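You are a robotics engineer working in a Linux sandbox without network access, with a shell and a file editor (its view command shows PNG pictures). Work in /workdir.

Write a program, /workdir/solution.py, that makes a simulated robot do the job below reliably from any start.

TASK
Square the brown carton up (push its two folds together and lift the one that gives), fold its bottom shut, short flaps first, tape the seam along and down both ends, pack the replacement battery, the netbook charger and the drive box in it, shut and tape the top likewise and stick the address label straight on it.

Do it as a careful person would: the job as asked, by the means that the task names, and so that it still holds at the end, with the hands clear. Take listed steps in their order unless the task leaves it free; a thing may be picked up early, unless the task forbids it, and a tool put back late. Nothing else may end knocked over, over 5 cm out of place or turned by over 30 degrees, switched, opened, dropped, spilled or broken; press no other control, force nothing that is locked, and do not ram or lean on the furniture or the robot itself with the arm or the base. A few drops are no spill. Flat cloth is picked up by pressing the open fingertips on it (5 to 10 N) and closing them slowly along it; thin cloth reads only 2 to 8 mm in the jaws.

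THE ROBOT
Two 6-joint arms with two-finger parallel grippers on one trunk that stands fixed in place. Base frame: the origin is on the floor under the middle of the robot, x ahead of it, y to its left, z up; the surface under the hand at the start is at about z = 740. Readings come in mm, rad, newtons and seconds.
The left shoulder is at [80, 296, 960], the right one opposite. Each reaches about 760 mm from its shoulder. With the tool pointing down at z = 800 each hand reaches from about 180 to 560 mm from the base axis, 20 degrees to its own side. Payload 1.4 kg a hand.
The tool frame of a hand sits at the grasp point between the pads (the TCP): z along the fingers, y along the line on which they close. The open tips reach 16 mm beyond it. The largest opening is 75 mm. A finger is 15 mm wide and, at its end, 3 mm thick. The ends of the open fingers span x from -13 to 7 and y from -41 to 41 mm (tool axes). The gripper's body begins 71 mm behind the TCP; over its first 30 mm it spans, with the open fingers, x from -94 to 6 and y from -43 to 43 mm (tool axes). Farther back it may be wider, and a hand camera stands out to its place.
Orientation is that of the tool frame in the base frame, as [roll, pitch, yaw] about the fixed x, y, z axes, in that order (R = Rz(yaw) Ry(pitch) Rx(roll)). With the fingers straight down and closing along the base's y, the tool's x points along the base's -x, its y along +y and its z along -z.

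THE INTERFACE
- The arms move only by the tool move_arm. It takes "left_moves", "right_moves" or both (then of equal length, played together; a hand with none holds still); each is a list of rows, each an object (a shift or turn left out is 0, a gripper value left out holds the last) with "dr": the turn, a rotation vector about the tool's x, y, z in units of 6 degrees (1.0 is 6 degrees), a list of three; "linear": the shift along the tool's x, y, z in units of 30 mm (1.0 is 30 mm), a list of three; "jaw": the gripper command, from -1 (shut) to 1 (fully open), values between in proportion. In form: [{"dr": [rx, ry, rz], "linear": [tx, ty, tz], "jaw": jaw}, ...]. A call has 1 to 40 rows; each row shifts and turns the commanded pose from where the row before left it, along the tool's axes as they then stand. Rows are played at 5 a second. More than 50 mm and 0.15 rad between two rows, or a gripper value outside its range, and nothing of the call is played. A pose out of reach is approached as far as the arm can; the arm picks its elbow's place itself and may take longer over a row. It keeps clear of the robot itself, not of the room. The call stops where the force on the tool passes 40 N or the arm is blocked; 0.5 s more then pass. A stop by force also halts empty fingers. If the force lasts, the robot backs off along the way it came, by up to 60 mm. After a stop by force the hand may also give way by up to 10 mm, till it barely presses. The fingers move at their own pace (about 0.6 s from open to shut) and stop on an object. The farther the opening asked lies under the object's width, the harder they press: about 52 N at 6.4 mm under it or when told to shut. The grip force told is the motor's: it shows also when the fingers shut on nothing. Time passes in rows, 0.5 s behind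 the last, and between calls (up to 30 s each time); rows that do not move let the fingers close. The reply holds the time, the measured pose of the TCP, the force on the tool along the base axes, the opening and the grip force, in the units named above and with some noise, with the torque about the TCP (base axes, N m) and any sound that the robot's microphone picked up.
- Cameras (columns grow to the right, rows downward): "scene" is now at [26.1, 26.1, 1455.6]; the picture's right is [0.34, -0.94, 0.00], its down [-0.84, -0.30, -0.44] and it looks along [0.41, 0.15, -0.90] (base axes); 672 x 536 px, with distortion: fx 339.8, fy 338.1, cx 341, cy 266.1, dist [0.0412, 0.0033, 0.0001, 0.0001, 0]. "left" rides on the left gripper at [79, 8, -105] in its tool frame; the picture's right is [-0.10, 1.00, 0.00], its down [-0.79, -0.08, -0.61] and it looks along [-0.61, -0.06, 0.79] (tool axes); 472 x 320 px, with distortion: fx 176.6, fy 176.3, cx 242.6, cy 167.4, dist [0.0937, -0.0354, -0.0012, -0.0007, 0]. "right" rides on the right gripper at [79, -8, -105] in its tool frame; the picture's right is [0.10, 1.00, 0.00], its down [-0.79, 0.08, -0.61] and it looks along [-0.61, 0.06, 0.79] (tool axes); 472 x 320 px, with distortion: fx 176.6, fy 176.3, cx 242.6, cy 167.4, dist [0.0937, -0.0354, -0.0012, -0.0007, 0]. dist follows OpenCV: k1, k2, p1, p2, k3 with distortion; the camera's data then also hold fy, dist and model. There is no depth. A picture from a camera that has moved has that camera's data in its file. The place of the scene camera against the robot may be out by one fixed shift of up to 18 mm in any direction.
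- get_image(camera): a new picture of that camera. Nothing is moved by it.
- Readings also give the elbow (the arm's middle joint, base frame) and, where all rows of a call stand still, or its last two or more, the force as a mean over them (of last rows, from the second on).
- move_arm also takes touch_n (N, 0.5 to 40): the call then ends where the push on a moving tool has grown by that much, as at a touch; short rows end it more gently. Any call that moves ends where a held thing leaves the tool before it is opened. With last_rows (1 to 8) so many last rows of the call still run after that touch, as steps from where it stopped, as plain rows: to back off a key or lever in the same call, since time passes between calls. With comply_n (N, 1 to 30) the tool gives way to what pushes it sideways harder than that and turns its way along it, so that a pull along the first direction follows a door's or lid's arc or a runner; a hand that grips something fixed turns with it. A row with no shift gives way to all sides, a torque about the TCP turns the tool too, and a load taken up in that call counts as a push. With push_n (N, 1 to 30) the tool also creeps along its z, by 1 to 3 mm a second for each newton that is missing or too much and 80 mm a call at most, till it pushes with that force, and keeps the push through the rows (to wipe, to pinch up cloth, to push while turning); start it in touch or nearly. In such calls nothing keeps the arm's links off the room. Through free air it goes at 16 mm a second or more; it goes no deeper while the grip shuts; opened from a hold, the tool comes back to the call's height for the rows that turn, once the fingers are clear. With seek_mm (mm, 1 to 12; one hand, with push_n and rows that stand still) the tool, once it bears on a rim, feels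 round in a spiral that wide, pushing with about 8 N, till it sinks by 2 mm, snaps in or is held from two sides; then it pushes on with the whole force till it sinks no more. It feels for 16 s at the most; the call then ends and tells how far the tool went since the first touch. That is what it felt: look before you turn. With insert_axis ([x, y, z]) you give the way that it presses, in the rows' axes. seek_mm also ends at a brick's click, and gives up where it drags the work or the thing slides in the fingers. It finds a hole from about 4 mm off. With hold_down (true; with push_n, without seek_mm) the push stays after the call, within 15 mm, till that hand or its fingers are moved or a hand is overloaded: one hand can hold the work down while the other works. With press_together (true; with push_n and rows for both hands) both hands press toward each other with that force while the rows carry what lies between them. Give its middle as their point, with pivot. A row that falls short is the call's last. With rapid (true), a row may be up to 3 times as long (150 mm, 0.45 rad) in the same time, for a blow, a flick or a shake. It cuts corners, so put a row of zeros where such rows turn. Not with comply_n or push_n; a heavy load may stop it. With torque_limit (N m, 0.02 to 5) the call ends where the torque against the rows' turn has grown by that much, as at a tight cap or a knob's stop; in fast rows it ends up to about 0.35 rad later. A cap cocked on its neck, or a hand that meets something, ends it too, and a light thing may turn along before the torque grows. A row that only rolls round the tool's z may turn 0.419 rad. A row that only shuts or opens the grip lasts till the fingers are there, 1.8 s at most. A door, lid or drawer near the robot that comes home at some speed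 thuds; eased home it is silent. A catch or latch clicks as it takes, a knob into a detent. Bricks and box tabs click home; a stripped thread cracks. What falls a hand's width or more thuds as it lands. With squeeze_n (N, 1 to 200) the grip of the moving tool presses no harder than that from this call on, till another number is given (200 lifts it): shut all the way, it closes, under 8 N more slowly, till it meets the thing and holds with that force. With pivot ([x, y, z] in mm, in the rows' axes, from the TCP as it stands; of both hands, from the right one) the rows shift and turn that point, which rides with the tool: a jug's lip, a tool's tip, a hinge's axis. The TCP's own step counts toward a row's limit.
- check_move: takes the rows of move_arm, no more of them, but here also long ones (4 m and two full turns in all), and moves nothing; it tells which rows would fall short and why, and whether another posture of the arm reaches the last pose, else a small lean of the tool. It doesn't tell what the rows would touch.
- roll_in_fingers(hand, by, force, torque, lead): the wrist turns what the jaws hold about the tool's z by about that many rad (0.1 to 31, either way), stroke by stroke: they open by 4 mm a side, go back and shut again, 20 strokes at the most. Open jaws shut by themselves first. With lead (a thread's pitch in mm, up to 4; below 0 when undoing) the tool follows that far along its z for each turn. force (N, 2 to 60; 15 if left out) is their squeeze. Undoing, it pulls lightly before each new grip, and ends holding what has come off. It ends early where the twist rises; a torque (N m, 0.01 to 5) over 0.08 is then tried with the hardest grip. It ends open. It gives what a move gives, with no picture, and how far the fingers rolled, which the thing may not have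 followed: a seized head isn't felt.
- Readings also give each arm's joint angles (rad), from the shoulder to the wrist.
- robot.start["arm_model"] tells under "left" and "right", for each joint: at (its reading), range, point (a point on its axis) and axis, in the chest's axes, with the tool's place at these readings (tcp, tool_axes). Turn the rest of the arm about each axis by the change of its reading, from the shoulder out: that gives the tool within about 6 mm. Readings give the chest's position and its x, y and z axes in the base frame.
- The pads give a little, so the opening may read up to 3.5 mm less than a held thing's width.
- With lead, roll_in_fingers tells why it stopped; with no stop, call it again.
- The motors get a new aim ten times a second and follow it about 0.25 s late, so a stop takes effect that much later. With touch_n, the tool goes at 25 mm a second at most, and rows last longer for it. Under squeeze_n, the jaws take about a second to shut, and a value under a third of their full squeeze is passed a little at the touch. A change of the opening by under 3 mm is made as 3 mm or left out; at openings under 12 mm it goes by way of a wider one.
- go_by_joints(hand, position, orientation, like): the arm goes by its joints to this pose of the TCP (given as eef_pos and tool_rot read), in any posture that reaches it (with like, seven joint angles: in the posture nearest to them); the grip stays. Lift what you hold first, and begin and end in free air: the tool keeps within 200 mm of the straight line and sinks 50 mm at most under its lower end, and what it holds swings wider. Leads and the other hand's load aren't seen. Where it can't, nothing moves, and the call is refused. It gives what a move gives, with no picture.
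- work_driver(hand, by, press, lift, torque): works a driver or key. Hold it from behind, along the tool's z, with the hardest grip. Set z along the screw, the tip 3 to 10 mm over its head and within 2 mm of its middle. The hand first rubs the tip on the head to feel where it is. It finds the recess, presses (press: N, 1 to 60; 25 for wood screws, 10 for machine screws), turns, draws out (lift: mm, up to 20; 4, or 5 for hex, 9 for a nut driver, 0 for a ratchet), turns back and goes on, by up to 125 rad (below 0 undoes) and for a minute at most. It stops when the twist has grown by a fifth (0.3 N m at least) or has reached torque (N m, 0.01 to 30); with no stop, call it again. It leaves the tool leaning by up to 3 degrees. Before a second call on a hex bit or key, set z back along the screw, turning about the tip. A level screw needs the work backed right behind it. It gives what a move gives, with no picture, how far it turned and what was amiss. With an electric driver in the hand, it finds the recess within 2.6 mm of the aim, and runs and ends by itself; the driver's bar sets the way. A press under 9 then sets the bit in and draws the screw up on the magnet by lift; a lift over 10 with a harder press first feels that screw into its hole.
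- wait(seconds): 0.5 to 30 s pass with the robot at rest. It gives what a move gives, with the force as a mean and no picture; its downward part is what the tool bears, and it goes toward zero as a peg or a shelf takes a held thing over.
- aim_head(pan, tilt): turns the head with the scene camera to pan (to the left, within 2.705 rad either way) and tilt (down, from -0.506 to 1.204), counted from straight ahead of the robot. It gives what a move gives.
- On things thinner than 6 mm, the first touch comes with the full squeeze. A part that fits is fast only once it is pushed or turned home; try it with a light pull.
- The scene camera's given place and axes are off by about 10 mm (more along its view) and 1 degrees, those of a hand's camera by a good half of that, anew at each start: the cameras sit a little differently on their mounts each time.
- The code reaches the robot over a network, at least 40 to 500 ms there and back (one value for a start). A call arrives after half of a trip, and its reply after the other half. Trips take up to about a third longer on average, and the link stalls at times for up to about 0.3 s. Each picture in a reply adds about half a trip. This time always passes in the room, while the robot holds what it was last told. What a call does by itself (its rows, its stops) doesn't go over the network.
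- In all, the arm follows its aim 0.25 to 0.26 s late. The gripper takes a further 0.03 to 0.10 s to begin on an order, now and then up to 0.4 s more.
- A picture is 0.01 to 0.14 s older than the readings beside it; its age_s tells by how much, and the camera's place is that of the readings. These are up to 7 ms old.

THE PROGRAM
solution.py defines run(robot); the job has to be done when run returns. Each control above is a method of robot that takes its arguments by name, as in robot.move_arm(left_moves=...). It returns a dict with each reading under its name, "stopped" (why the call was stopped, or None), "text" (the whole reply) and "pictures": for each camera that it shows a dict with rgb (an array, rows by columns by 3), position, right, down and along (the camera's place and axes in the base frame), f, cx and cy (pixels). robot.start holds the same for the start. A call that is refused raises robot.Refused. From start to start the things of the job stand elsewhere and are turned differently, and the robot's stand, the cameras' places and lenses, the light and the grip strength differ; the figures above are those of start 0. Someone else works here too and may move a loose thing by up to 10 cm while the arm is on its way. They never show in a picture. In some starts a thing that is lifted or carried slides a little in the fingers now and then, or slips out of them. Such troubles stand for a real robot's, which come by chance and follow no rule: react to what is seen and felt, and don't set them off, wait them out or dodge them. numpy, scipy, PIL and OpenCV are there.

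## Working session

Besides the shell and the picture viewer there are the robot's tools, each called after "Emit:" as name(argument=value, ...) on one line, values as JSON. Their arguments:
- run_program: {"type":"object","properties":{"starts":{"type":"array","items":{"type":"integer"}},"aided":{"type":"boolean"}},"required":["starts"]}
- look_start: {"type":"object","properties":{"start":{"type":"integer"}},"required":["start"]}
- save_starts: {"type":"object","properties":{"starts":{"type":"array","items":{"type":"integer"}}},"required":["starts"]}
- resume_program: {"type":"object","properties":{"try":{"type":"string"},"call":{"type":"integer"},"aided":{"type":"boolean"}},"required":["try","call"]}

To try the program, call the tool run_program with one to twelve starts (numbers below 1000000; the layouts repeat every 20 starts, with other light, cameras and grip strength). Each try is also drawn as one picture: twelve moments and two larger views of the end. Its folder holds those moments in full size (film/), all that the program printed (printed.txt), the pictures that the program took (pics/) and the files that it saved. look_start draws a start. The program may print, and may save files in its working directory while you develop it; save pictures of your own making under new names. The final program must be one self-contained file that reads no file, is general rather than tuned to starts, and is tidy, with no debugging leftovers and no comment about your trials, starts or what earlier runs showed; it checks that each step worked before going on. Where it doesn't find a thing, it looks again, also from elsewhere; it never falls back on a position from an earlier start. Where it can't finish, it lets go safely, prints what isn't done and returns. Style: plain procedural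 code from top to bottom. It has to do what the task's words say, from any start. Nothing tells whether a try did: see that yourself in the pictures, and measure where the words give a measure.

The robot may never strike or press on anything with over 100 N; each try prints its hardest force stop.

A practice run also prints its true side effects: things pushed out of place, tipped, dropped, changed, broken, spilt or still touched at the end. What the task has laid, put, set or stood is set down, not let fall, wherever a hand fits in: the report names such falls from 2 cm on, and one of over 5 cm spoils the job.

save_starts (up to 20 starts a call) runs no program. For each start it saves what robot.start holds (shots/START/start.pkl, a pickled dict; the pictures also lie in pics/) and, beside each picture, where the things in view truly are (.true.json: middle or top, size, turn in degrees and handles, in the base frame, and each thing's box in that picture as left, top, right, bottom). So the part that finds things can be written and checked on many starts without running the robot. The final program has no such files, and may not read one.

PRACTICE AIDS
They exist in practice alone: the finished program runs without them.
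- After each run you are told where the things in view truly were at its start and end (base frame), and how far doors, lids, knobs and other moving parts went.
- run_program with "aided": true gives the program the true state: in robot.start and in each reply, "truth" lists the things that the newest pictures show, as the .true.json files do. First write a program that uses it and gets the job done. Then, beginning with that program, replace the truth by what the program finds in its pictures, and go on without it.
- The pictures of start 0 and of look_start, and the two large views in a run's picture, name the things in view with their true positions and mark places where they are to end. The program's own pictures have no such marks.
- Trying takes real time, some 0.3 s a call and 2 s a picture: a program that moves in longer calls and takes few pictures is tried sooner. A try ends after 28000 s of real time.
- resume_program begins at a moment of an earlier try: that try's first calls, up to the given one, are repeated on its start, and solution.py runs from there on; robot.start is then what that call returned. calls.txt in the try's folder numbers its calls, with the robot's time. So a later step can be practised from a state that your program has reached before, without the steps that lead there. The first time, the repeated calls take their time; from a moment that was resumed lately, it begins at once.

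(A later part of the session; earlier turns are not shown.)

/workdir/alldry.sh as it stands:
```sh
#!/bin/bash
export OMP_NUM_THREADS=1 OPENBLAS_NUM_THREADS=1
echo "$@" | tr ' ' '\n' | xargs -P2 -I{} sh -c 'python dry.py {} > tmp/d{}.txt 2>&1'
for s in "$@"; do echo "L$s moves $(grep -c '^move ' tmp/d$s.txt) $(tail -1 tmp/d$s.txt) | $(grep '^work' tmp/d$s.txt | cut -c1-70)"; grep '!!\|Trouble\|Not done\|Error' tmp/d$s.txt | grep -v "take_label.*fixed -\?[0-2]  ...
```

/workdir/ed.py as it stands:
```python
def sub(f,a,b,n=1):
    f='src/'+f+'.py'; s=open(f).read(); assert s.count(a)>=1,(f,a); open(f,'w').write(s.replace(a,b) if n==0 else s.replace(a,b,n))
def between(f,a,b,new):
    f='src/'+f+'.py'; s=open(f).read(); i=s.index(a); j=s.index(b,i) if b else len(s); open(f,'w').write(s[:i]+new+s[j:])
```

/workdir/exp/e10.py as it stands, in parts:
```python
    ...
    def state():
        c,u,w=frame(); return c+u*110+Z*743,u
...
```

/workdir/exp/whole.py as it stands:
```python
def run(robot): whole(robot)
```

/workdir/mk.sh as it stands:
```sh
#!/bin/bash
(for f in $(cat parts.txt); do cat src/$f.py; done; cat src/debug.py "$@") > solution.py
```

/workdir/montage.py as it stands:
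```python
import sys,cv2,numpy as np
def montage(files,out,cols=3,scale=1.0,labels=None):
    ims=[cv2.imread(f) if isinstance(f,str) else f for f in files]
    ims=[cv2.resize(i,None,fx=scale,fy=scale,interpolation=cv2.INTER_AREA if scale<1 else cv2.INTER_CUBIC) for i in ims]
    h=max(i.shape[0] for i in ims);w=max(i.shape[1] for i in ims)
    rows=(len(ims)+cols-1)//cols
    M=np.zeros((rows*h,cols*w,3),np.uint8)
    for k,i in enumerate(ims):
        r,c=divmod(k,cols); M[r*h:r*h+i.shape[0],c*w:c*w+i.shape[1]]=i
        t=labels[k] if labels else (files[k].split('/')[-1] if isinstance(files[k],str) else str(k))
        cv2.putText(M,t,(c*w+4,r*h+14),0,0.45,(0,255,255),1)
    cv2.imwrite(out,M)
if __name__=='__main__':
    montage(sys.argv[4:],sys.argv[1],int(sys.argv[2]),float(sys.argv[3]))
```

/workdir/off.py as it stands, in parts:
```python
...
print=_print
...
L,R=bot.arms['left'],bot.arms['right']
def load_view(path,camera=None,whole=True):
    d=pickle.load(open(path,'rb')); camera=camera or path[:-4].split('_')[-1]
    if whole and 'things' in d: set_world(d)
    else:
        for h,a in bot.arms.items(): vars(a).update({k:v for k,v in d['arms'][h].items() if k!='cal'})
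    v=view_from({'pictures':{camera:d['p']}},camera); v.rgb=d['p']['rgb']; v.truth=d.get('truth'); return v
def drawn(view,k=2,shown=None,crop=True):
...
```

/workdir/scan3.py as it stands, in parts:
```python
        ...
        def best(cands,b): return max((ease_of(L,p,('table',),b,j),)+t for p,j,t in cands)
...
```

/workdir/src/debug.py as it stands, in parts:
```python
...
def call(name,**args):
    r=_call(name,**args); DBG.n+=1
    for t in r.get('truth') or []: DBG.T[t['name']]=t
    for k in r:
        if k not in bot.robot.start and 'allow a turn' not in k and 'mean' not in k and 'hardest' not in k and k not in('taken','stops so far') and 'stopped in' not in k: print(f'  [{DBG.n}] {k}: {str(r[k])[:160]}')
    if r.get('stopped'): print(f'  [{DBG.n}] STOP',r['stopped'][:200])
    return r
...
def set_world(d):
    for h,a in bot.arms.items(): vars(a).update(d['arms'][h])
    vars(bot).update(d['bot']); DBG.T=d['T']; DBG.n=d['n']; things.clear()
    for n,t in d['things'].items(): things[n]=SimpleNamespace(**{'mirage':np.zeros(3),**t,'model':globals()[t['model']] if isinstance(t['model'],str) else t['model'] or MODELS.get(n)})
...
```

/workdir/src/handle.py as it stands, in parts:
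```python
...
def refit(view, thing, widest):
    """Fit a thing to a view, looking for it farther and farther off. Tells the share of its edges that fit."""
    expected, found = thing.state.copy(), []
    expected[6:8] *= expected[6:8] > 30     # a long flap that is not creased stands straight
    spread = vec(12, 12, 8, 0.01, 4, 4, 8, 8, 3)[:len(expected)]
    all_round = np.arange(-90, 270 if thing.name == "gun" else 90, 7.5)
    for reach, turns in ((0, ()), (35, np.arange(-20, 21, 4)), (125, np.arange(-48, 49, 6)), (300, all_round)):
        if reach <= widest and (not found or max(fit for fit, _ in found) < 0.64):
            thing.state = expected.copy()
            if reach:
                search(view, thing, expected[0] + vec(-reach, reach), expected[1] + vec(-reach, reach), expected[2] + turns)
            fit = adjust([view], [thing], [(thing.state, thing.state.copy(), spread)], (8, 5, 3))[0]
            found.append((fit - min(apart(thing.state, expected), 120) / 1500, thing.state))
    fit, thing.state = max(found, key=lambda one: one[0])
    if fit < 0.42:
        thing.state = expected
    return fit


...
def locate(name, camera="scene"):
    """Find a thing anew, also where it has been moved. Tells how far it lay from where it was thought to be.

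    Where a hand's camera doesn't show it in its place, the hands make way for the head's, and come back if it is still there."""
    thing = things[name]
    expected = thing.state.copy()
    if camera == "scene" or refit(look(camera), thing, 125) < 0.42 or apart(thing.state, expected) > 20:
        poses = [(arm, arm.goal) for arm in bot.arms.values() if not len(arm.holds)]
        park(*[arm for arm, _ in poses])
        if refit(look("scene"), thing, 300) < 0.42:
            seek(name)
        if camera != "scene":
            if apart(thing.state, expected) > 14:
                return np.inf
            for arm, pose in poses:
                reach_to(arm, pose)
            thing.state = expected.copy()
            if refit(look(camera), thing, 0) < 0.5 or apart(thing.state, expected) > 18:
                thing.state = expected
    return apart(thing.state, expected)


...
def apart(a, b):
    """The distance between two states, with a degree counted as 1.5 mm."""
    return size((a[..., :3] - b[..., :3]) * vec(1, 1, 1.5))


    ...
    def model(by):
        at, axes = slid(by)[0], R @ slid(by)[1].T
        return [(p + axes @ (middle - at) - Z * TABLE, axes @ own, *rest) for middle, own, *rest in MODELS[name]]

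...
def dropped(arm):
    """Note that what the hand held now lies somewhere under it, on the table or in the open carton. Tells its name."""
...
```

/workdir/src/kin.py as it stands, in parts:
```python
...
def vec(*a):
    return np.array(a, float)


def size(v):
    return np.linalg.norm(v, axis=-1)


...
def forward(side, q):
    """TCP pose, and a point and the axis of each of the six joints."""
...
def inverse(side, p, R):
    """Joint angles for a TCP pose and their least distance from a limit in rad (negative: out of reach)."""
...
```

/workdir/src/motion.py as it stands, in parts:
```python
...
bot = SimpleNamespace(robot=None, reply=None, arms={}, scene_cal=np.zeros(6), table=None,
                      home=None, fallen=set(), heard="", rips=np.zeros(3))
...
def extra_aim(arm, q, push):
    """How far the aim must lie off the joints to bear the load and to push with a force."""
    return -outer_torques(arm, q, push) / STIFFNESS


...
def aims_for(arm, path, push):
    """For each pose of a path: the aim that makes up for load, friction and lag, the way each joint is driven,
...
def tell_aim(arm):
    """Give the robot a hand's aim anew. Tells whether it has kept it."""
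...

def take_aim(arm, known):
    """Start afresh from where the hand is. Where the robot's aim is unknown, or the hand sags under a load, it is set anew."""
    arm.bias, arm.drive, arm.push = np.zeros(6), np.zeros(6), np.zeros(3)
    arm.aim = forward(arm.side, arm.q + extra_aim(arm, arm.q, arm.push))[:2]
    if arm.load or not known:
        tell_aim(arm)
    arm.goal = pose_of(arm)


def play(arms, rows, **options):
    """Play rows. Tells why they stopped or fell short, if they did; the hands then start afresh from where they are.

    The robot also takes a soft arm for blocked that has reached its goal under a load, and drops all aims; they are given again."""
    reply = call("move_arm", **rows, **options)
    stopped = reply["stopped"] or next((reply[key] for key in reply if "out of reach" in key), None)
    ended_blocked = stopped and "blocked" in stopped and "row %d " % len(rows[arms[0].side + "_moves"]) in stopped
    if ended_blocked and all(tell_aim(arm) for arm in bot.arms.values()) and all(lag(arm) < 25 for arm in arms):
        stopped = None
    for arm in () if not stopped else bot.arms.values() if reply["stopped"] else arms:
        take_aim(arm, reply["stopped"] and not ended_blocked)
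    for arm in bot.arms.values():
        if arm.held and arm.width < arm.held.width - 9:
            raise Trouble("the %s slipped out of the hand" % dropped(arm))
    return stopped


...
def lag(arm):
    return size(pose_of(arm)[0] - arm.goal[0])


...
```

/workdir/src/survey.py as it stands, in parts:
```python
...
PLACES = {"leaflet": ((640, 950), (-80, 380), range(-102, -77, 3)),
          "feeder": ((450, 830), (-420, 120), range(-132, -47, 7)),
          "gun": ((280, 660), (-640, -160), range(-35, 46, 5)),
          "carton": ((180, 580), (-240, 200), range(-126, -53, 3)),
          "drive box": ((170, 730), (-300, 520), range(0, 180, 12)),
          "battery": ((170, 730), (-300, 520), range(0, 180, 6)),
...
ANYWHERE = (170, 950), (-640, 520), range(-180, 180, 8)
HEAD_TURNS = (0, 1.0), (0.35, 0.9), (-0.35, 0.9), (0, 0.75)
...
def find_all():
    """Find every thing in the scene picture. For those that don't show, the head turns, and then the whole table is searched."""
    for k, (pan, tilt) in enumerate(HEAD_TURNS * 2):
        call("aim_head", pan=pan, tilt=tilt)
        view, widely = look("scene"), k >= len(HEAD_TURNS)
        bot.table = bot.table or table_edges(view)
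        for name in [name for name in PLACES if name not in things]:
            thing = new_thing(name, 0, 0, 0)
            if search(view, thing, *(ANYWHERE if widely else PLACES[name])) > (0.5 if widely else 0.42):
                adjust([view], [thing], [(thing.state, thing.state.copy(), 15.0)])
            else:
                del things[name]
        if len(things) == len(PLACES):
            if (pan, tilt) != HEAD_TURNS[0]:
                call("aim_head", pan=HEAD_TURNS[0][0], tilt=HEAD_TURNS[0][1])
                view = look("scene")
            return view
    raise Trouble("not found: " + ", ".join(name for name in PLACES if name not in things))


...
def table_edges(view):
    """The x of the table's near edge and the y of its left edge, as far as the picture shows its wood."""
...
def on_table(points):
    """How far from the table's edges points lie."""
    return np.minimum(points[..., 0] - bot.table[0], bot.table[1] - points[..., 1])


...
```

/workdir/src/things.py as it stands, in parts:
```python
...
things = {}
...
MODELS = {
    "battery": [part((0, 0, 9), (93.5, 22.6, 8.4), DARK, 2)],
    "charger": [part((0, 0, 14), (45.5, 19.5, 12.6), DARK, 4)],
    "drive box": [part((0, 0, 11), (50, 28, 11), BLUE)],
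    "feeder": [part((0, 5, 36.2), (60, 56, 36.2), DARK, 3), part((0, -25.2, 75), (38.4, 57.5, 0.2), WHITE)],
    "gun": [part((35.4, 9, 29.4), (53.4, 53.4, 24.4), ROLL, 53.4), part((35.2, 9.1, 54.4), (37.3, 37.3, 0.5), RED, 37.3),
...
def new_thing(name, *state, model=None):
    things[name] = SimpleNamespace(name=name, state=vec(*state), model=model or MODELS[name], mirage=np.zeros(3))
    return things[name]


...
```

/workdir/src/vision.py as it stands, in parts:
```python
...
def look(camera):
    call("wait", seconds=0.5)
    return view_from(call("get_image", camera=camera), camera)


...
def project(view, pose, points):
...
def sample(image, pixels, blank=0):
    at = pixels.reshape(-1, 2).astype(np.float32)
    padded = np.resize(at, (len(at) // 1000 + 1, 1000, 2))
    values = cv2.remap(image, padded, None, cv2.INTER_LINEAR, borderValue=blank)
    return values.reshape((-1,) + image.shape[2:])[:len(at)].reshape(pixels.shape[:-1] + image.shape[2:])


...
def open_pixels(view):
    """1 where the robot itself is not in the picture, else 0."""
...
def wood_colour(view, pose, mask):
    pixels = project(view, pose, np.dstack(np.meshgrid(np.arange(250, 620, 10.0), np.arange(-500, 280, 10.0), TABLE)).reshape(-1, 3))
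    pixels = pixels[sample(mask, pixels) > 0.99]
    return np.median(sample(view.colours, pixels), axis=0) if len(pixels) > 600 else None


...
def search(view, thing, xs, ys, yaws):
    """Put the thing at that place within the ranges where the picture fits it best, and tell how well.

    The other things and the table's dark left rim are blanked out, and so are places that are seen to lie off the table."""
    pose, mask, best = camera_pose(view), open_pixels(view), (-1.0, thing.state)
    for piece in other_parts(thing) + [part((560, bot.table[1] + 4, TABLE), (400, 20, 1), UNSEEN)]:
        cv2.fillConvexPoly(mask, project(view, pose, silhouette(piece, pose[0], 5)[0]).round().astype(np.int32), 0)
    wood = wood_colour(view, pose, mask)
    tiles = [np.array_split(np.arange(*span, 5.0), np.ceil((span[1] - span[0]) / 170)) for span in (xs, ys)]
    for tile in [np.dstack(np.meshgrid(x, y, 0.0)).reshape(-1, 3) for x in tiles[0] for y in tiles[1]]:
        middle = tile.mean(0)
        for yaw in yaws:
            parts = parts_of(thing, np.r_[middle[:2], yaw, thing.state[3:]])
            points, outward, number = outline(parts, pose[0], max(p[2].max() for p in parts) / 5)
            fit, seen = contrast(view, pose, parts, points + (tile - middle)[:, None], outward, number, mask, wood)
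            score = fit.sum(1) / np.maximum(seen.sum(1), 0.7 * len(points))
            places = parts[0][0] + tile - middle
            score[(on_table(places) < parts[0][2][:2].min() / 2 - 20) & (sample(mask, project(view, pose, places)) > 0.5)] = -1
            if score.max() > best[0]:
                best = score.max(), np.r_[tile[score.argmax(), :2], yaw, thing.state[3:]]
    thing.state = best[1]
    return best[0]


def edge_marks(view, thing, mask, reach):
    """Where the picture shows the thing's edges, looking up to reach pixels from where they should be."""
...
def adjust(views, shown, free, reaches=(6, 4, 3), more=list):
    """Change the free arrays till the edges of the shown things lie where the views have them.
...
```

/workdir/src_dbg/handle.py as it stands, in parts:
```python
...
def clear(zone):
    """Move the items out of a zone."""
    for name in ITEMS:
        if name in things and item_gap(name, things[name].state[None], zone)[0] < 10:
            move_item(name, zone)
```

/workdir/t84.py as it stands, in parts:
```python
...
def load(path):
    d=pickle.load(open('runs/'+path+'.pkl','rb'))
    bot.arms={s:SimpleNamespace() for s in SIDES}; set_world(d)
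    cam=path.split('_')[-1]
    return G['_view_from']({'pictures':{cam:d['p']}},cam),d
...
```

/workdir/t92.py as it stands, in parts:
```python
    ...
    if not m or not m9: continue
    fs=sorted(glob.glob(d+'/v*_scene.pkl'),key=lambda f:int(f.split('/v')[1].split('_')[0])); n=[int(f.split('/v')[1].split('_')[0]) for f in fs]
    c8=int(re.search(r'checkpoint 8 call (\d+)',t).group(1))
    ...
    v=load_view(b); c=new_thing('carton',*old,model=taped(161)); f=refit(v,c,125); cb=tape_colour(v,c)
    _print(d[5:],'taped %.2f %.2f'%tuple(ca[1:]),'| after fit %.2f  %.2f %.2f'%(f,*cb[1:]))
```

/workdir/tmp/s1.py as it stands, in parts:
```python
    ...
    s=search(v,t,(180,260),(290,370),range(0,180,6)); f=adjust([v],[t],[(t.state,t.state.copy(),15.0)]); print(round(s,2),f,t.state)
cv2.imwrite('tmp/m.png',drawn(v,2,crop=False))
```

```bash
cd /workdir; export OMP_NUM_THREADS=1 OPENBLAS_NUM_THREADS=1; cat > tmp/e.py <<'EOF'
from ed import *
sub('vision','''            score[(on_table(places) < parts[0][2][:2].min() / 2 - 20) & (sample(mask, project(view, pose, places)) > 0.5)] = -1
''','''            rim_shows = sample(mask, project(view, pose, np.maximum(places, vec(bot.table[0] - 12, -9999, 0)))) > 0.5
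            score[rim_shows & (on_table(places) < parts[0][2][:2].min() / 2 - 20)] = -1
''')
EOF
PYTHONPATH=. python tmp/e.py
cat > tmp/s5.py <<'EOF'
exec(open('off.py').read())
for d in sorted(glob.glob('runs/10[3-6]*')+glob.glob('runs/099*')+glob.glob('runs/095*'),key=lambda d:int(d.split('start')[1])%20):
    out=[]
    for f in sorted(glob.glob(d+'/v*_right.pkl')):
        w=pickle.load(open(f,'rb')); a=w['arms']['right']
        if a.get('held') is not None and a['held'].name=='gun':
            set_world(w); p,Rr=forward('right',R.q)[:2]; ex=extra_aim(R,R.q,np.zeros(3)); m=size(forward('right',R.q+ex)[0]-p)
            if p[2]>900 and len(out)<2: out.append('%s lead %.0f model %.0f j %s'%(f[-14:-10],size(R.aim[0]-p),m,np.degrees(inverse('right',*R.aim)[0]-R.q)))
    if out: print(int(d.split('start')[1])%20,d[5:],bot.work,*out[:1])
EOF
python tmp/s5.py
```

```text
0 103_start100 [425.  80. 165.] v423 lead 50 model 49 j [ 0.1 -2.3 -1.5 -4.7 -0.6 -1.5]
0 105_start140 [425.  60. 170.] v468 lead 48 model 46 j [-0.  -1.8 -2.3 -4.1 -0.2 -1. ]
0 099_start80 [425.  80. 165.] v427 lead 57 model 51 j [-0.2 -2.4 -1.9 -5.1 -0.6 -1.2]
1 105_start141 [425. 120. 170.] v484 lead 57 model 50 j [ 0.1 -2.9 -0.8 -6.1 -0.5 -0.8]
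1 106_start161 [425. 120. 170.] v426 lead 59 model 51 j [ 0.2 -1.4 -3.4 -5.1 -0.2 -1.1]
1 103_start101 [425. 120. 170.] v440 lead 50 model 51 j [-0.1 -1.9 -1.3 -5.8 -0.5 -0.9]
1 099_start81 [425. 120. 170.] v440 lead 54 model 49 j [-0.2 -2.8 -1.3 -4.6 -0.4 -1.3]
2 105_start142 [425. -20. 165.] v458 lead 44 model 44 j [ 0.2 -1.9 -1.6 -4.3 -0.7 -1.3]
2 106_start162 [440.  60. 160.] v408 lead 52 model 52 j [ 0.1 -2.8 -0.  -6.6 -0.4 -1.1]
2 103_start102 [425.  80. 165.] v448 lead 52 model 51 j [ 0.  -1.9 -2.2 -4.5  0.2 -1.4]
2 095_start62 [410. -20. 160.] v425 lead 44 model 44 j [-0.5 -1.8 -1.5 -5.2 -0.9 -1.2]
3 106_start163 [425.  80. 165.] v379 lead 51 model 50 j [ 0.1 -2.3 -1.9 -4.1  0.4 -1.4]
3 104_start123 [425.  80. 165.] v455 lead 49 model 48 j [-0.  -1.7 -2.1 -4.7 -0.3 -1.1]
3 099_start83 [440.  60. 160.] v447 lead 52 model 52 j [-0.3 -2.7 -1.1 -4.5  0.1 -1.6]
3 095_start63 [440.  20. 155.] v442 lead 51 model 48 j [ 0.  -1.8 -1.8 -5.8 -0.2 -0.9]
4 106_start164 [440.  60. 160.] v382 lead 55 model 52 j [ 0.1 -2.2 -1.6 -5.7 -0.2 -0.9]
4 104_start124 [425. -20. 165.] v456 lead 43 model 42 j [ 0.1 -2.6 -0.9 -4.4 -0.8 -1.4]
4 099_start84 [440.  60. 160.] v434 lead 51 model 49 j [-0.4 -2.9 -0.5 -5.3 -0.3 -1.6]
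5 103_start105 [425.  20. 165.] v407 lead 45 model 44 j [ 0.1 -2.  -1.4 -5.2 -0.2 -1. ]
5 106_start165 [425.  20. 165.] v352 lead 48 model 43 j [-0.  -1.9 -1.9 -5.3 -0.2 -0.8]
5 105_start145 [440.  40. 155.] v431 lead 52 model 48 j [ 0.  -1.7 -2.2 -5.  -0.3 -0.7]
5 099_start85 [440.  40. 160.] v386 lead 44 model 46 j [ 0.1 -1.8 -1.5 -4.9  0.  -0.7]
6 104_start126 [425. 120. 170.] v468 lead 51 model 53 j [-0.  -2.  -1.4 -5.1 -0.5 -1.2]
6 106_start166 [425.  20. 165.] v418 lead 46 model 48 j [ 0.3 -1.4 -2.6 -3.9 -0.7 -1.4]
6 105_start146 [425. 120. 170.] v454 lead 51 model 52 j [-0.4 -0.8 -4.1 -3.2 -0.7 -1.7]
6 099_start86 [425.  80. 165.] v397 lead 55 model 53 j [-0.4 -1.5 -3.  -4.3 -0.2 -1.2]
7 104_start127 [410.  60. 170.] v420 lead 40 model 44 j [ 0.2 -1.5 -1.5 -4.6 -0.9 -1.2]
7 106_start167 [425. 120. 170.] v393 lead 53 model 51 j [ 0.3 -2.4 -1.4 -5.  -0.2 -0.9]
7 105_start147 [425. 120. 170.] v493 lead 51 model 50 j [ 0.1 -2.4 -1.8 -3.7 -0.1 -2.3]
7 103_start107 [425. 120. 170.] v449 lead 57 model 52 j [-0.  -2.2 -2.6 -4.   0.  -1.9]
7 099_start87 [410. -20. 160.] v448 lead 43 model 41 j [ 0.4 -1.6 -2.  -4.4 -0.  -1. ]
8 106_start168 [425.  80. 165.] v400 lead 52 model 48 j [-0.  -1.7 -2.3 -5.1 -0.1 -1.3]
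8 105_start148 [425.  20. 165.] v439 lead 41 model 43 j [-0.3 -1.6 -1.8 -4.1 -0.6 -1.4]
8 104_start128 [425.  80. 165.] v448 lead 49 model 47 j [-0.1 -1.8 -2.2 -4.3 -0.1 -1.3]
8 099_start88 [440.  60. 160.] 1046 lead 48 model 49 j [-0.  -1.8 -1.5 -5.3 -0.2 -1.2]
8 095_start68 [440.  60. 160.] v467 lead 54 model 49 j [-0.1 -2.5 -1.4 -5.3 -0.2 -0.2]
9 106_start169 [425.  80. 165.] v411 lead 51 model 51 j [-0.4 -1.1 -2.8 -4.8  0.  -1.4]
9 104_start129 [425.  80. 165.] v458 lead 52 model 51 j [ 0.3 -1.8 -1.8 -5.4 -0.3 -1.3]
9 103_start109 [425.  40. 170.] 1030 lead 43 model 45 j [ 0.1 -1.5 -1.8 -4.3 -0.9 -1.2]
10 106_start170 [410. 120. 180.] v413 lead 48 model 49 j [ 0.1 -2.  -1.6 -4.6 -0.9 -1. ]
10 103_start110 [425. 120. 175.] v437 lead 53 model 52 j [ 0.1 -2.8 -0.7 -5.2 -0.4 -1. ]
10 104_start130 [425. 120. 175.] v451 lead 51 model 55 j [-0.2 -2.4 -1.1 -4.6 -0.1 -1.6]
10 095_start70 [410. 120. 175.] v463 lead 48 model 53 j [-0.1 -2.  -1.1 -5.6 -0.3 -0.9]
11 106_start171 [425.  20. 170.] v499 lead 39 model 43 j [ 0.  -1.3 -2.6 -2.5 -1.3 -1.6]
11 103_start111 [425.   0. 160.] v548 lead 42 model 43 j [-0.4 -2.  -1.2 -4.7 -1.  -0.8]
11 105_start151 [410.  40. 170.] 1109 lead 44 model 45 j [-0.3 -1.9 -1.6 -4.5 -0.7 -1.3]
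11 099_start91 [425.  80. 165.] v461 lead 51 model 50 j [-0.  -1.8 -2.1 -4.7 -0.3 -1.3]
12 104_start132 [425. 120. 170.] v492 lead 53 model 53 j [-0.1 -2.3 -1.5 -4.9 -0.4 -0.9]
12 105_start152 [410.  60. 175.] v479 lead 51 model 48 j [-0.2 -1.9 -2.4 -4.4 -0.7 -0.9]
12 099_start92 [425. 120. 170.] 1029 lead 53 model 53 j [-0.1 -2.1 -1.7 -4.7 -0.5 -1.1]
12 095_start52 [410.  80. 175.] 1042 lead 55 model 49 j [-0.4 -2.6 -1.6 -4.8 -0.3 -1.3]
13 105_start153 [425.  80. 165.] v430 lead 51 model 50 j [ 0.  -2.1 -1.7 -5.  -0.3 -1.3]
13 103_start113 [425.  80. 165.] v443 lead 50 model 49 j [-0.3 -1.9 -1.9 -5.2 -0.9 -0.8]
13 095_start73 [440.  40. 155.] v442 lead 50 model 50 j [-0.1 -2.  -1.3 -5.7 -0.3 -0.7]
14 104_start134 [440. 100. 165.] v453 lead 61 model 54 j [ 0.2 -2.8 -1.8 -4.7  0.  -1.4]
14 105_start154 [425. 120. 170.] v459 lead 58 model 51 j [-0.1 -2.4 -1.9 -5.4 -0.6 -0.7]
14 095_start54 [440. 100. 165.] v415 lead 53 model 51 j [-0.1 -2.3 -1.6 -4.9 -0.3 -1.2]
15 104_start135 [425.  80. 165.] v463 lead 49 model 52 j [-0.2 -2.  -1.2 -5.6 -0.6 -0.6]
15 105_start155 [425.  80. 165.] v446 lead 50 model 51 j [ 0.1 -1.2 -2.6 -5.  -0.1 -1. ]
15 103_start115 [410.  60. 170.] v449 lead 47 model 50 j [ 0.4 -2.  -1.1 -5.5 -0.4 -1. ]
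15 095_start55 [425.  80. 165.] v416 lead 54 model 53 j [ 0.3 -2.2 -1.9 -4.7 -0.7 -1.4]
16 104_start136 [425.  80. 165.] v487 lead 52 model 51 j [-0.4 -1.7 -2.3 -4.7 -0.2 -1.3]
16 095_start56 [440.  60. 160.] v462 lead 59 model 51 j [ 0.  -2.6 -2.1 -4.7 -0.1 -1.4]
17 103_start117 [425.  60. 165.] v530 lead 53 model 47 j [ 0.3 -3.4 -0.8 -4.3  0.1 -2.2]
17 095_start57 [440.  60. 160.] v496 lead 49 model 49 j [ 0.2 -1.7 -2.  -5.  -0.4 -1.5]
18 099_start78 [425.  80. 165.] 1068 lead 55 model 50 j [-0.  -2.5 -2.  -4.4 -0.5 -1.4]
19 103_start119 [425.  80. 165.] v485 lead 51 model 53 j [-0.3 -2.  -1.5 -5.2 -0.8 -1.4]
19 095_start59 [440.  20. 155.] v487 lead 38 model 50 j [ 0.5 -1.7 -0.6 -4.2  0.2 -3.3]
```

```bash
cd /workdir; export OMP_NUM_THREADS=1 OPENBLAS_NUM_THREADS=1; cat > tmp/e.py <<'EOF'
from ed import *
sub('motion','''def take_aim(arm, known):''','''def regain(arm):
    """Give a hand the aim that the robot has dropped. One that has meanwhile sagged under its load is driven back to its goal."""
    if arm.load and lag(arm) > 14:
        arm.aim = aims_for(arm, [arm.goal], arm.push)[0][0]
    return tell_aim(arm)


def take_aim(arm, known):''')
sub('motion','all(tell_aim(arm) for arm in bot.arms.values()) and all(lag(arm) < 25 for arm in arms)','all(regain(arm) for arm in bot.arms.values()) and all(lag(arm) < 30 for arm in arms)')
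EOF
PYTHONPATH=. python tmp/e.py
grep -h "locate carton" runs/10[3-6]*/log.txt | awk '$5>30' | cut -c1-120 | head -40
cat > tmp/s6.py <<'EOF'
exec(open('off.py').read())
ims=[]
for n in (995,1013,1015,1021,1072):
    f=glob.glob(f'runs/106_start166/v{n}_scene.pkl')
    if not f: continue
    v=load_view(f[0]); c=things['carton']
    for s in ((422.5,18,165.3),(322.3,176.7,180.7)):
        c.state=vec(*s); m=edge_marks(v,c,open_pixels(v),3); full=edge_marks(v,c,np.ones_like(open_pixels(v)),3)
        sc=search(v,c,s[0]+vec(-5,6),s[1]+vec(-5,6),[s[2]]); c.state=vec(*s)
        print(n,s,len(m.weight),len(full.weight),'search %.2f'%sc,'fit %.2f'%refit(v,c,0),c.state)
        if n in(995,1015): ims.append(drawn(v,2,[c],False)[380:900,350:1000])
cv2.imwrite('tmp/m.png',np.vstack([np.hstack(ims[:2]),np.hstack(ims[2:])]))
EOF
python tmp/s6.py
```

```text
  [1015] locate carton scene 190 [322.3 176.7 180.7]
  [1021] locate carton scene 192 [426.3  17.2 165.3]
  [1030] locate carton scene 192 [322.3 176.9 180.3]
  [1052] locate carton scene 189 [422.5  18.  165.3]
  [606] locate carton scene 65 [419.5 -47.7 368.8  94.   -1.3  -0.5  -8.6  -8.3  -1.5]
995 (422.5, 18, 165.3) 233 233 search 0.85 fit 0.62 [424.   17.9 165.1]
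  [995] refit carton scene 0.38 [322.3 176.7 180.7]
995 (322.3, 176.7, 180.7) 245 245 search 0.15 fit 0.38 [322.3 176.7 180.7]
  [1013] refit carton scene 0.50 [423.9  26.7 172.5]
1013 (422.5, 18, 165.3) 75 233 search 0.23 fit 0.50 [423.9  26.7 172.5]
  [1013] refit carton scene 0.52 [321.8 176.7 180.9]
1013 (322.3, 176.7, 180.7) 151 245 search 0.10 fit 0.52 [321.8 176.7 180.9]
  [1015] refit carton scene 0.47 [423.6  26.6 172. ]
1015 (422.5, 18, 165.3) 75 233 search 0.26 fit 0.47 [423.6  26.6 172. ]
1015 (322.3, 176.7, 180.7) 151 245 search 0.06 fit 0.61 [322.3 176.7 180.7]
1021 (422.5, 18, 165.3) 143 233 search 0.89 fit 0.70 [424.6  17.6 165.3]
  [1021] refit carton scene 0.40 [322.3 176.7 180.7]
1021 (322.3, 176.7, 180.7) 90 245 search 0.13 fit 0.40 [322.3 176.7 180.7]
  [1072] refit carton scene 0.43 [423.2  26.4 172.3]
1072 (422.5, 18, 165.3) 70 233 search 0.26 fit 0.43 [423.2  26.4 172.3]
1072 (322.3, 176.7, 180.7) 148 245 search 0.10 fit 0.60 [322.3 176.7 180.5]
```

View /workdir/tmp/m.png

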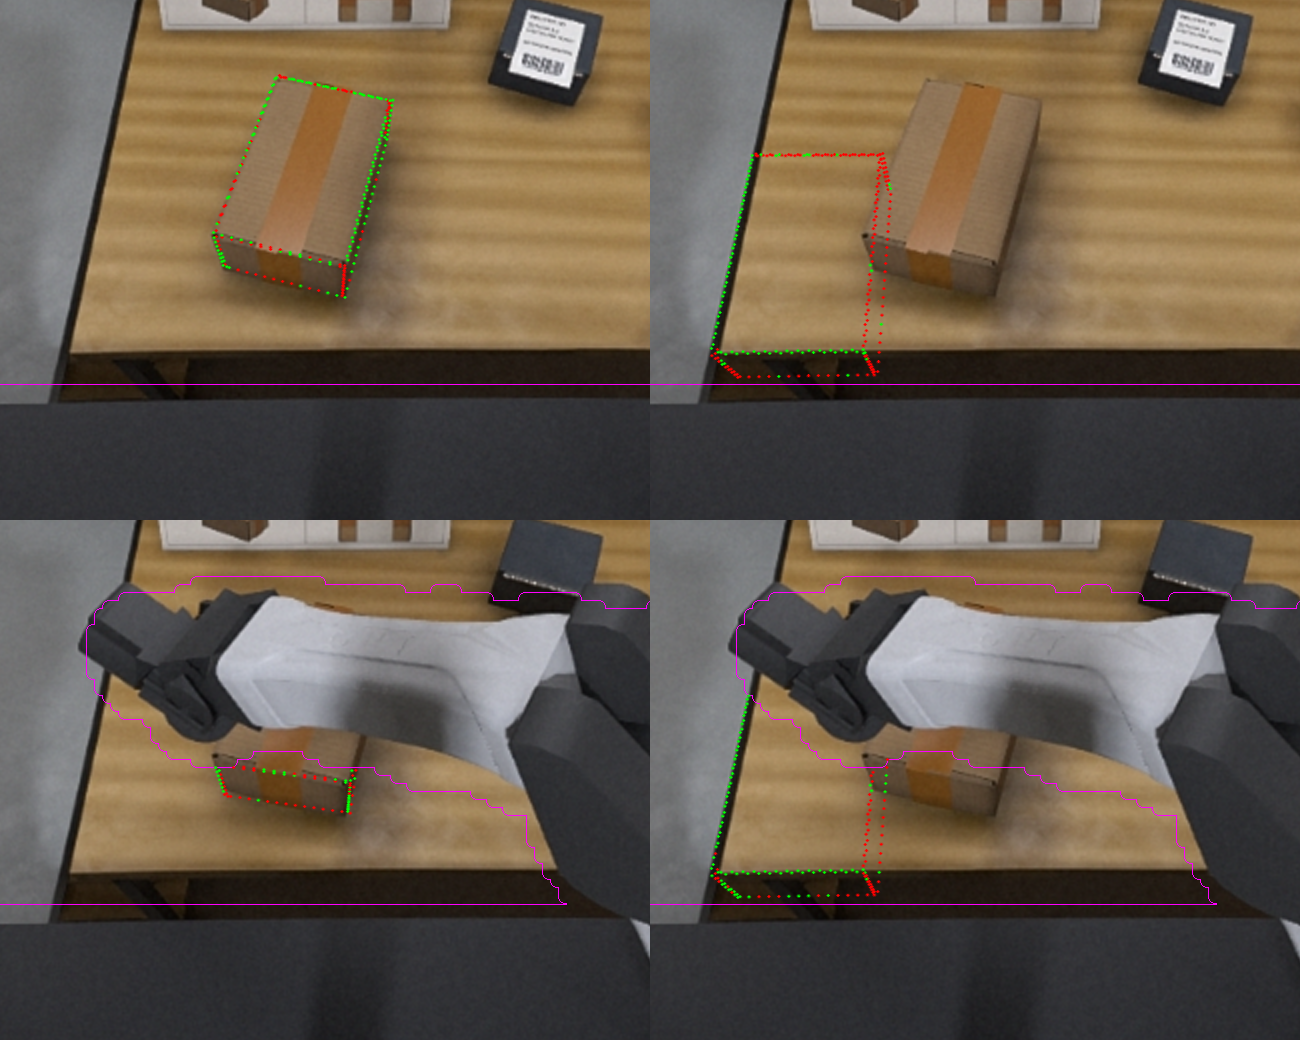

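```bash
cd /workdir; export OMP_NUM_THREADS=1 OPENBLAS_NUM_THREADS=1; cat > tmp/e.py <<'EOF'
from ed import *
sub('handle','''    """Fit a thing to a view, looking for it farther and farther off. Tells the share of its edges that fit."""''',
'''    """Fit a thing to a view, looking for it farther and farther off. Tells the share of its edges that fit.

    Far off, where the edges may be the table's, the colours have to fit as well."""''')
sub('handle','''            found.append((fit - min(apart(thing.state, expected), 120) / 1500, thing.state))
''','''            x, y, yaw = thing.state[:3]
            if reach < 100 or apart(thing.state, expected) < 40 or search(view, thing, (x, x + 1), (y, y + 1), [yaw]) > 0.22:
                found.append((fit - min(apart(thing.state, expected), 120) / 1500, thing.state))
''')
sub('handle','''        poses = [(arm, arm.goal) for arm in bot.arms.values() if not len(arm.holds)]''','''        poses = [(arm, arm.goal) for arm in bot.arms.values() if not arm.held]''')
EOF
PYTHONPATH=. python tmp/e.py
cat > tmp/s7.py <<'EOF'
exec(open('off.py').read())
import collections
res=collections.defaultdict(list)
for d in sorted(glob.glob('runs/106*'))[int(sys.argv[1])::2]:
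    for f in sorted(glob.glob(d+'/v*_scene.pkl'),key=lambda f:int(f.split('/v')[1][:-10]))[1:]:
        v=load_view(f); c=things.get('carton')
        if c is None: continue
        kind=c.model.__name__+str(int(c.state[3])) if callable(c.model) else 'flat' if c.model is MODELS['carton'] else 'taped'
        held=[a.held.name for a in bot.arms.values() if a.held]
        m=edge_marks(v,c,open_pixels(v),3); full=edge_marks(v,c,np.ones_like(open_pixels(v)),3); e=c.state.copy()
        fit=refit(v,c,0); x,y,yaw=c.state[:3]; sc=search(v,c,(x,x+1),(y,y+1),[yaw])
        res[kind+' '+' '.join(held)].append((len(m.weight)/len(full.weight),fit,sc,apart(c.state,e)))
pickle.dump(dict(res),open(f'tmp/r{sys.argv[1]}.pkl','wb'))
EOF
(python tmp/s7.py 0 >/dev/null & python tmp/s7.py 1 > /dev/null; wait); python - <<'EOF'
import pickle,numpy as np
np.set_printoptions(precision=2,suppress=True)
a,b=[pickle.load(open(f'/workdir/tmp/r{i}.pkl','rb')) for i in (0,1)]
for k in sorted({*a,*b}):
    r=np.array(a.get(k,[])+b.get(k,[])); print('%-24s'%k,len(r),'vis',np.percentile(r[:,0],[0,50]),'fit',np.percentile(r[:,1],[0,10,50]),'like',np.percentile(r[:,2],[0,10,50]),'moved',np.percentile(r[:,3],[50,90,100]))
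EOF
```

```text
flat                     109 vis [0.62 0.62] fit [0.12 0.64 0.83] like [0.23 0.57 0.78] moved [ 0.4   0.84 20.43]
lying160                 8 vis [0.46 0.72] fit [0.67 0.67 0.75] like [0.69 0.78 0.86] moved [ 1.29  5.71 10.64]
lying161                 16 vis [0.43 0.91] fit [0.55 0.65 0.77] like [0.58 0.64 0.77] moved [ 1.85  5.7  10.55]
lying93                  8 vis [0.92 0.98] fit [0.63 0.64 0.71] like [0.73 0.74 0.81] moved [1.5  3.2  3.25]
lying94                  32 vis [0.93 1.  ] fit [0.37 0.41 0.63] like [0.45 0.59 0.74] moved [ 2.25 18.85 20.08]
standing160              38 vis [0.13 1.  ] fit [0.45 0.58 0.65] like [0.16 0.52 0.84] moved [ 2.75 12.57 18.12]
standing160 gun          2 vis [0.6  0.61] fit [0.6  0.61 0.65] like [0.78 0.78 0.79] moved [1.36 2.13 2.33]
standing161              123 vis [0.23 1.  ] fit [0.3  0.55 0.67] like [0.28 0.63 0.83] moved [ 2.01 12.39 17.87]
standing161 gun          26 vis [0.43 0.59] fit [0.48 0.54 0.61] like [0.49 0.5  0.61] moved [2.08 3.67 3.95]
standing93               32 vis [0.46 1.  ] fit [0.6  0.67 0.71] like [0.61 0.66 0.8 ] moved [ 1.46  9.47 11.63]
standing93 battery       5 vis [1. 1.] fit [0.65 0.67 0.71] like [0.76 0.78 0.8 ] moved [1.05 1.58 1.86]
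standing93 charger       4 vis [1. 1.] fit [0.34 0.42 0.63] like [0.28 0.43 0.8 ] moved [ 6.67 12.86 13.25]
standing93 drive box     4 vis [0.95 0.98] fit [0.59 0.63 0.74] like [0.77 0.77 0.78] moved [0.57 1.22 1.46]
standing93 gun           2 vis [0.48 0.51] fit [0.59 0.6  0.65] like [0.5  0.51 0.55] moved [2.5  2.81 2.88]
standing94               76 vis [0.48 1.  ] fit [0.61 0.65 0.72] like [0.62 0.72 0.8 ] moved [ 1.46  6.93 17.96]
standing94 battery       7 vis [0.88 1.  ] fit [0.7  0.7  0.72] like [0.73 0.77 0.81] moved [0.45 0.82 1.03]
standing94 charger       7 vis [1. 1.] fit [0.46 0.56 0.7 ] like [0.67 0.74 0.83] moved [15.28 16.56 18.05]
standing94 drive box     6 vis [0.43 1.  ] fit [0.66 0.68 0.71] like [0.49 0.62 0.82] moved [ 2.31  8.52 14.05]
standing94 gun           20 vis [0.43 0.55] fit [0.53 0.57 0.65] like [0.44 0.48 0.64] moved [ 3.41  7.   14.28]
taped                    129 vis [0.19 1.  ] fit [0.32 0.45 0.56] like [0.03 0.26 0.78] moved [ 1.12  6.96 19.84]
```

```bash
cd /workdir; export OMP_NUM_THREADS=1 OPENBLAS_NUM_THREADS=1; cat > tmp/s2.py <<'EOF'
exec(open('off.py').read())
for d in ['runs/'+x for x in sys.argv[1:]]:
    fs=sorted(glob.glob(d+'/v00?_scene.pkl'))
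    ref=pickle.load(open(d+'/ck_survey.pkl','rb'))['things']
    v=load_view(fs[0]); things.clear(); bot.scene_cal=np.zeros(6)
    bot.table=table_edges(v); out=[]
    for name in PLACES:
        t=new_thing(name,0,0,0); s=search(v,t,*PLACES[name]); f=adjust([v],[t],[(t.state,t.state.copy(),15.0)])[0]
        e=size(t.state[:2]-ref[name]['state'][:2])
        if e>45 or s<0.7: out.append('%s s%.2f f%.2f e%.0f'%(name,s,f,e))
    print(d[5:],np.array(bot.table),out,flush=True)
if len(sys.argv)>4:
  for n in (1013,1015,1030):
    v=load_view(f'runs/106_start166/v{n}_scene.pkl'); c=things['carton']; c.state=vec(422.5,18,165.3); print(refit(v,c,300),c.state)
EOF
(python tmp/s2.py 103_start111 104_start131 106_start160 106_start171 > tmp/a0.txt & python tmp/s2.py 105_start147 105_start151 090_start47 > tmp/a1.txt; wait); cat tmp/a0.txt tmp/a1.txt; ./mk.sh exp/whole.py; ./alldry.sh 0 6 10 18
```

```text
103_start111 [315. 275.] ['carton s0.48 f0.74 e28']
104_start131 [315. 275.] ['feeder s0.86 f0.76 e55', 'gun s0.97 f0.74 e52', 'carton s0.45 f0.39 e39']
106_start160 [205. 465.] ['battery s0.54 f0.80 e468']
106_start171 [275. 285.] ['carton s0.69 f0.77 e8']
  [1013] refit carton scene 0.59 [ 137.3 -142.    88.4]
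0.5866666666666667 [ 137.3 -142.    88.4]
  [1015] refit carton scene 0.51 [ 136.3 -138.8   90.9]
0.51375 [ 136.3 -138.8   90.9]
  [1030] refit carton scene 0.49 [422.6  22.1 168.2]
0.48981958556906496 [422.6  22.1 168.2]
105_start147 [205. 320.] ['carton s0.47 f0.75 e12']
105_start151 [280. 275.] ['carton s0.53 f0.75 e8']
090_start47 [200. 325.] ['carton s0.50 f0.58 e4']
L0 moves 0 dry end, calls 501 cpu 50 | 
L6 moves 0 dry end, calls 511 cpu 56 | 
   !! 473 ['take_label', 'wrapped', 'apply_label'] ['r'] margin 52 trunk 99 arms 99 fixed 3 
L10 moves 0 dry end, calls 475 cpu 46 | 
L18 moves 0 dry end, calls 474 cpu 56 | 
   !! 436 ['take_label', 'wrapped', 'apply_label'] ['r'] margin 53 trunk 99 arms 99 fixed 3 
```

```bash
cd /workdir; export OMP_NUM_THREADS=1 OPENBLAS_NUM_THREADS=1; cat > tmp/e.py <<'EOF'
from ed import *
between('vision','            places = parts[0][0] + tile - middle','            if score.max() > best[0]','''            score[on_table(parts[0][0] + tile - middle + X * hidden) < parts[0][2][:2].min() / 2 - 20] = -1
''')
sub('vision','''    wood = wood_colour(view, pose, mask)
    tiles''','''    wood = wood_colour(view, pose, mask)
    hidden = 30 * (bot.table[0] < 215)      # so near, the chest hides where the table ends
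    tiles''')
sub('vision',"are blanked out, and so are places that are seen to lie off the table.","are blanked out, and places off the table don't count.")
between('survey','''    """Find every thing in the scene picture.''','''        if len(things) == len(PLACES)''','''    """Find every thing in the scene picture. For those that don't show, the head turns;
    then a fainter likeness will do, and at last the whole table is searched."""
    for (widely, least), (pan, tilt) in product(((False, 0.42), (False, 0.32), (True, 0.5)), HEAD_TURNS):
        call("aim_head", pan=pan, tilt=tilt)
        view = look("scene")
        bot.table = bot.table or table_edges(view)
        for name in [name for name in PLACES if name not in things]:
            thing = new_thing(name, 0, 0, 0)
            if search(view, thing, *(ANYWHERE if widely else PLACES[name])) > least:
                adjust([view], [thing], [(thing.state, thing.state.copy(), 15.0)])
            else:
                del things[name]
''')
EOF
PYTHONPATH=. python tmp/e.py; head -20 src/kin.py; grep -n "def grid_of" -A4 src/kin.py; sed -n 14,32p src/survey.py
```

```text
"""Square a flat carton up, shut and tape its bottom, pack three things in it, shut and tape its top and label it.

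The things are found by fitting box models to the edges in the cameras' pictures, which also calibrates cameras and arms.
Every place and grip is chosen by its ease: the clearance and joint room that a model of the arms gives it.
The steps of the job are listed in STEPS, at the end."""

from contextlib import suppress
from types import SimpleNamespace

import cv2
import numpy as np
from scipy.ndimage import maximum_filter1d
from scipy.spatial.transform import Rotation as Rot

# ---------------------------------------------------------------- geometry and the arms' kinematics
# Lengths are in mm. A pose is (position, axes). Most functions also take stacks of their arguments.

X, Y, Z = np.eye(3)
SIDES = ("left", "right")
JOINT_LO = np.array([-2.583, -1.536, 0.035, -1.536, 0.035, -2.059])
73:def grid_of(*ranges):
74-    """Every combination of values from the ranges, one in each row."""
75-    return np.stack(np.meshgrid(*ranges, indexing="ij"), -1).reshape(-1, len(ranges)).astype(float)
76-
77-
MOUNT = {side: (vec(79, 8 * s, -105), axes_of(vec(-0.10 * s, 1, 0), vec(-0.79, -0.08 * s, -0.61), vec(-0.61, -0.06 * s, 0.79)))
         for side, s in zip(SIDES, (1, -1))}
APEXES = np.array([(5.5, 39.5, 16), (5.5, -39.5, 16)])       # the open fingertips as a hand's camera sees them
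ARM_SPREAD = np.r_[np.radians([1, 1, 1.2, 3, 1.5, 1.5]), 8, 8, 6, 6, 6, 6, np.radians([0.7, 0.7, 0.7])]
SCENE_SPREAD = np.r_[13, 13, 13, np.radians([1, 1, 1])]
NUDGE_SPREAD = np.r_[0.7, 0.7, 0.7, np.radians([0.12, 0.12, 0.12])]


def find_all():
    """Find every thing in the scene picture. For those that don't show, the head turns;
    then a fainter likeness will do, and at last the whole table is searched."""
    for (widely, least), (pan, tilt) in product(((False, 0.42), (False, 0.32), (True, 0.5)), HEAD_TURNS):
        call("aim_head", pan=pan, tilt=tilt)
        view = look("scene")
        bot.table = bot.table or table_edges(view)
        for name in [name for name in PLACES if name not in things]:
            thing = new_thing(name, 0, 0, 0)
            if search(view, thing, *(ANYWHERE if widely else PLACES[name])) > least:
                adjust([view], [thing], [(thing.state, thing.state.copy(), 15.0)])
```

```bash
cd /workdir; export OMP_NUM_THREADS=1 OPENBLAS_NUM_THREADS=1; cat > tmp/e.py <<'EOF'
from ed import *
sub('kin','from types import SimpleNamespace','from itertools import product\nfrom types import SimpleNamespace')
sub('survey','''    """Find every thing in the scene picture. For those that don't show, the head turns;
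    then a fainter likeness will do, and at last the whole table is searched."""''','''    """Find every thing in the scene picture.

    For those that don't show, the head turns; then a fainter likeness will do, and at last the whole table is searched."""''')
EOF
PYTHONPATH=. python tmp/e.py
(python tmp/s2.py 103_start111 104_start131 106_start160 106_start171 > tmp/a0.txt & python tmp/s2.py 105_start147 105_start151 090_start47 > tmp/a1.txt; wait); cat tmp/a0.txt tmp/a1.txt; python tmp/unused.py; ./mk.sh exp/whole.py
```

```text
103_start111 [315. 275.] ['carton s0.48 f0.74 e28']
104_start131 [315. 275.] ['feeder s0.86 f0.76 e55', 'gun s0.97 f0.74 e52', 'carton s0.45 f0.39 e39']
106_start160 [205. 465.] ['battery s0.66 f0.85 e468']
106_start171 [275. 285.] ['carton s0.69 f0.77 e8']
  [1013] refit carton scene 0.55 [423.7  27.8 173.2]
0.5481890817295836 [423.7  27.8 173.2]
  [1015] refit carton scene 0.51 [424.   28.8 173.2]
0.5086986554750332 [424.   28.8 173.2]
  [1030] refit carton scene 0.49 [422.6  22.1 168.2]
0.48981958556906496 [422.6  22.1 168.2]
105_start147 [205. 320.] ['carton s0.47 f0.75 e12']
105_start151 [280. 275.] ['carton s0.53 f0.75 e8']
090_start47 [200. 325.] ['carton s0.50 f0.58 e4']
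unused ['run'] dups set()
[] 2976
```

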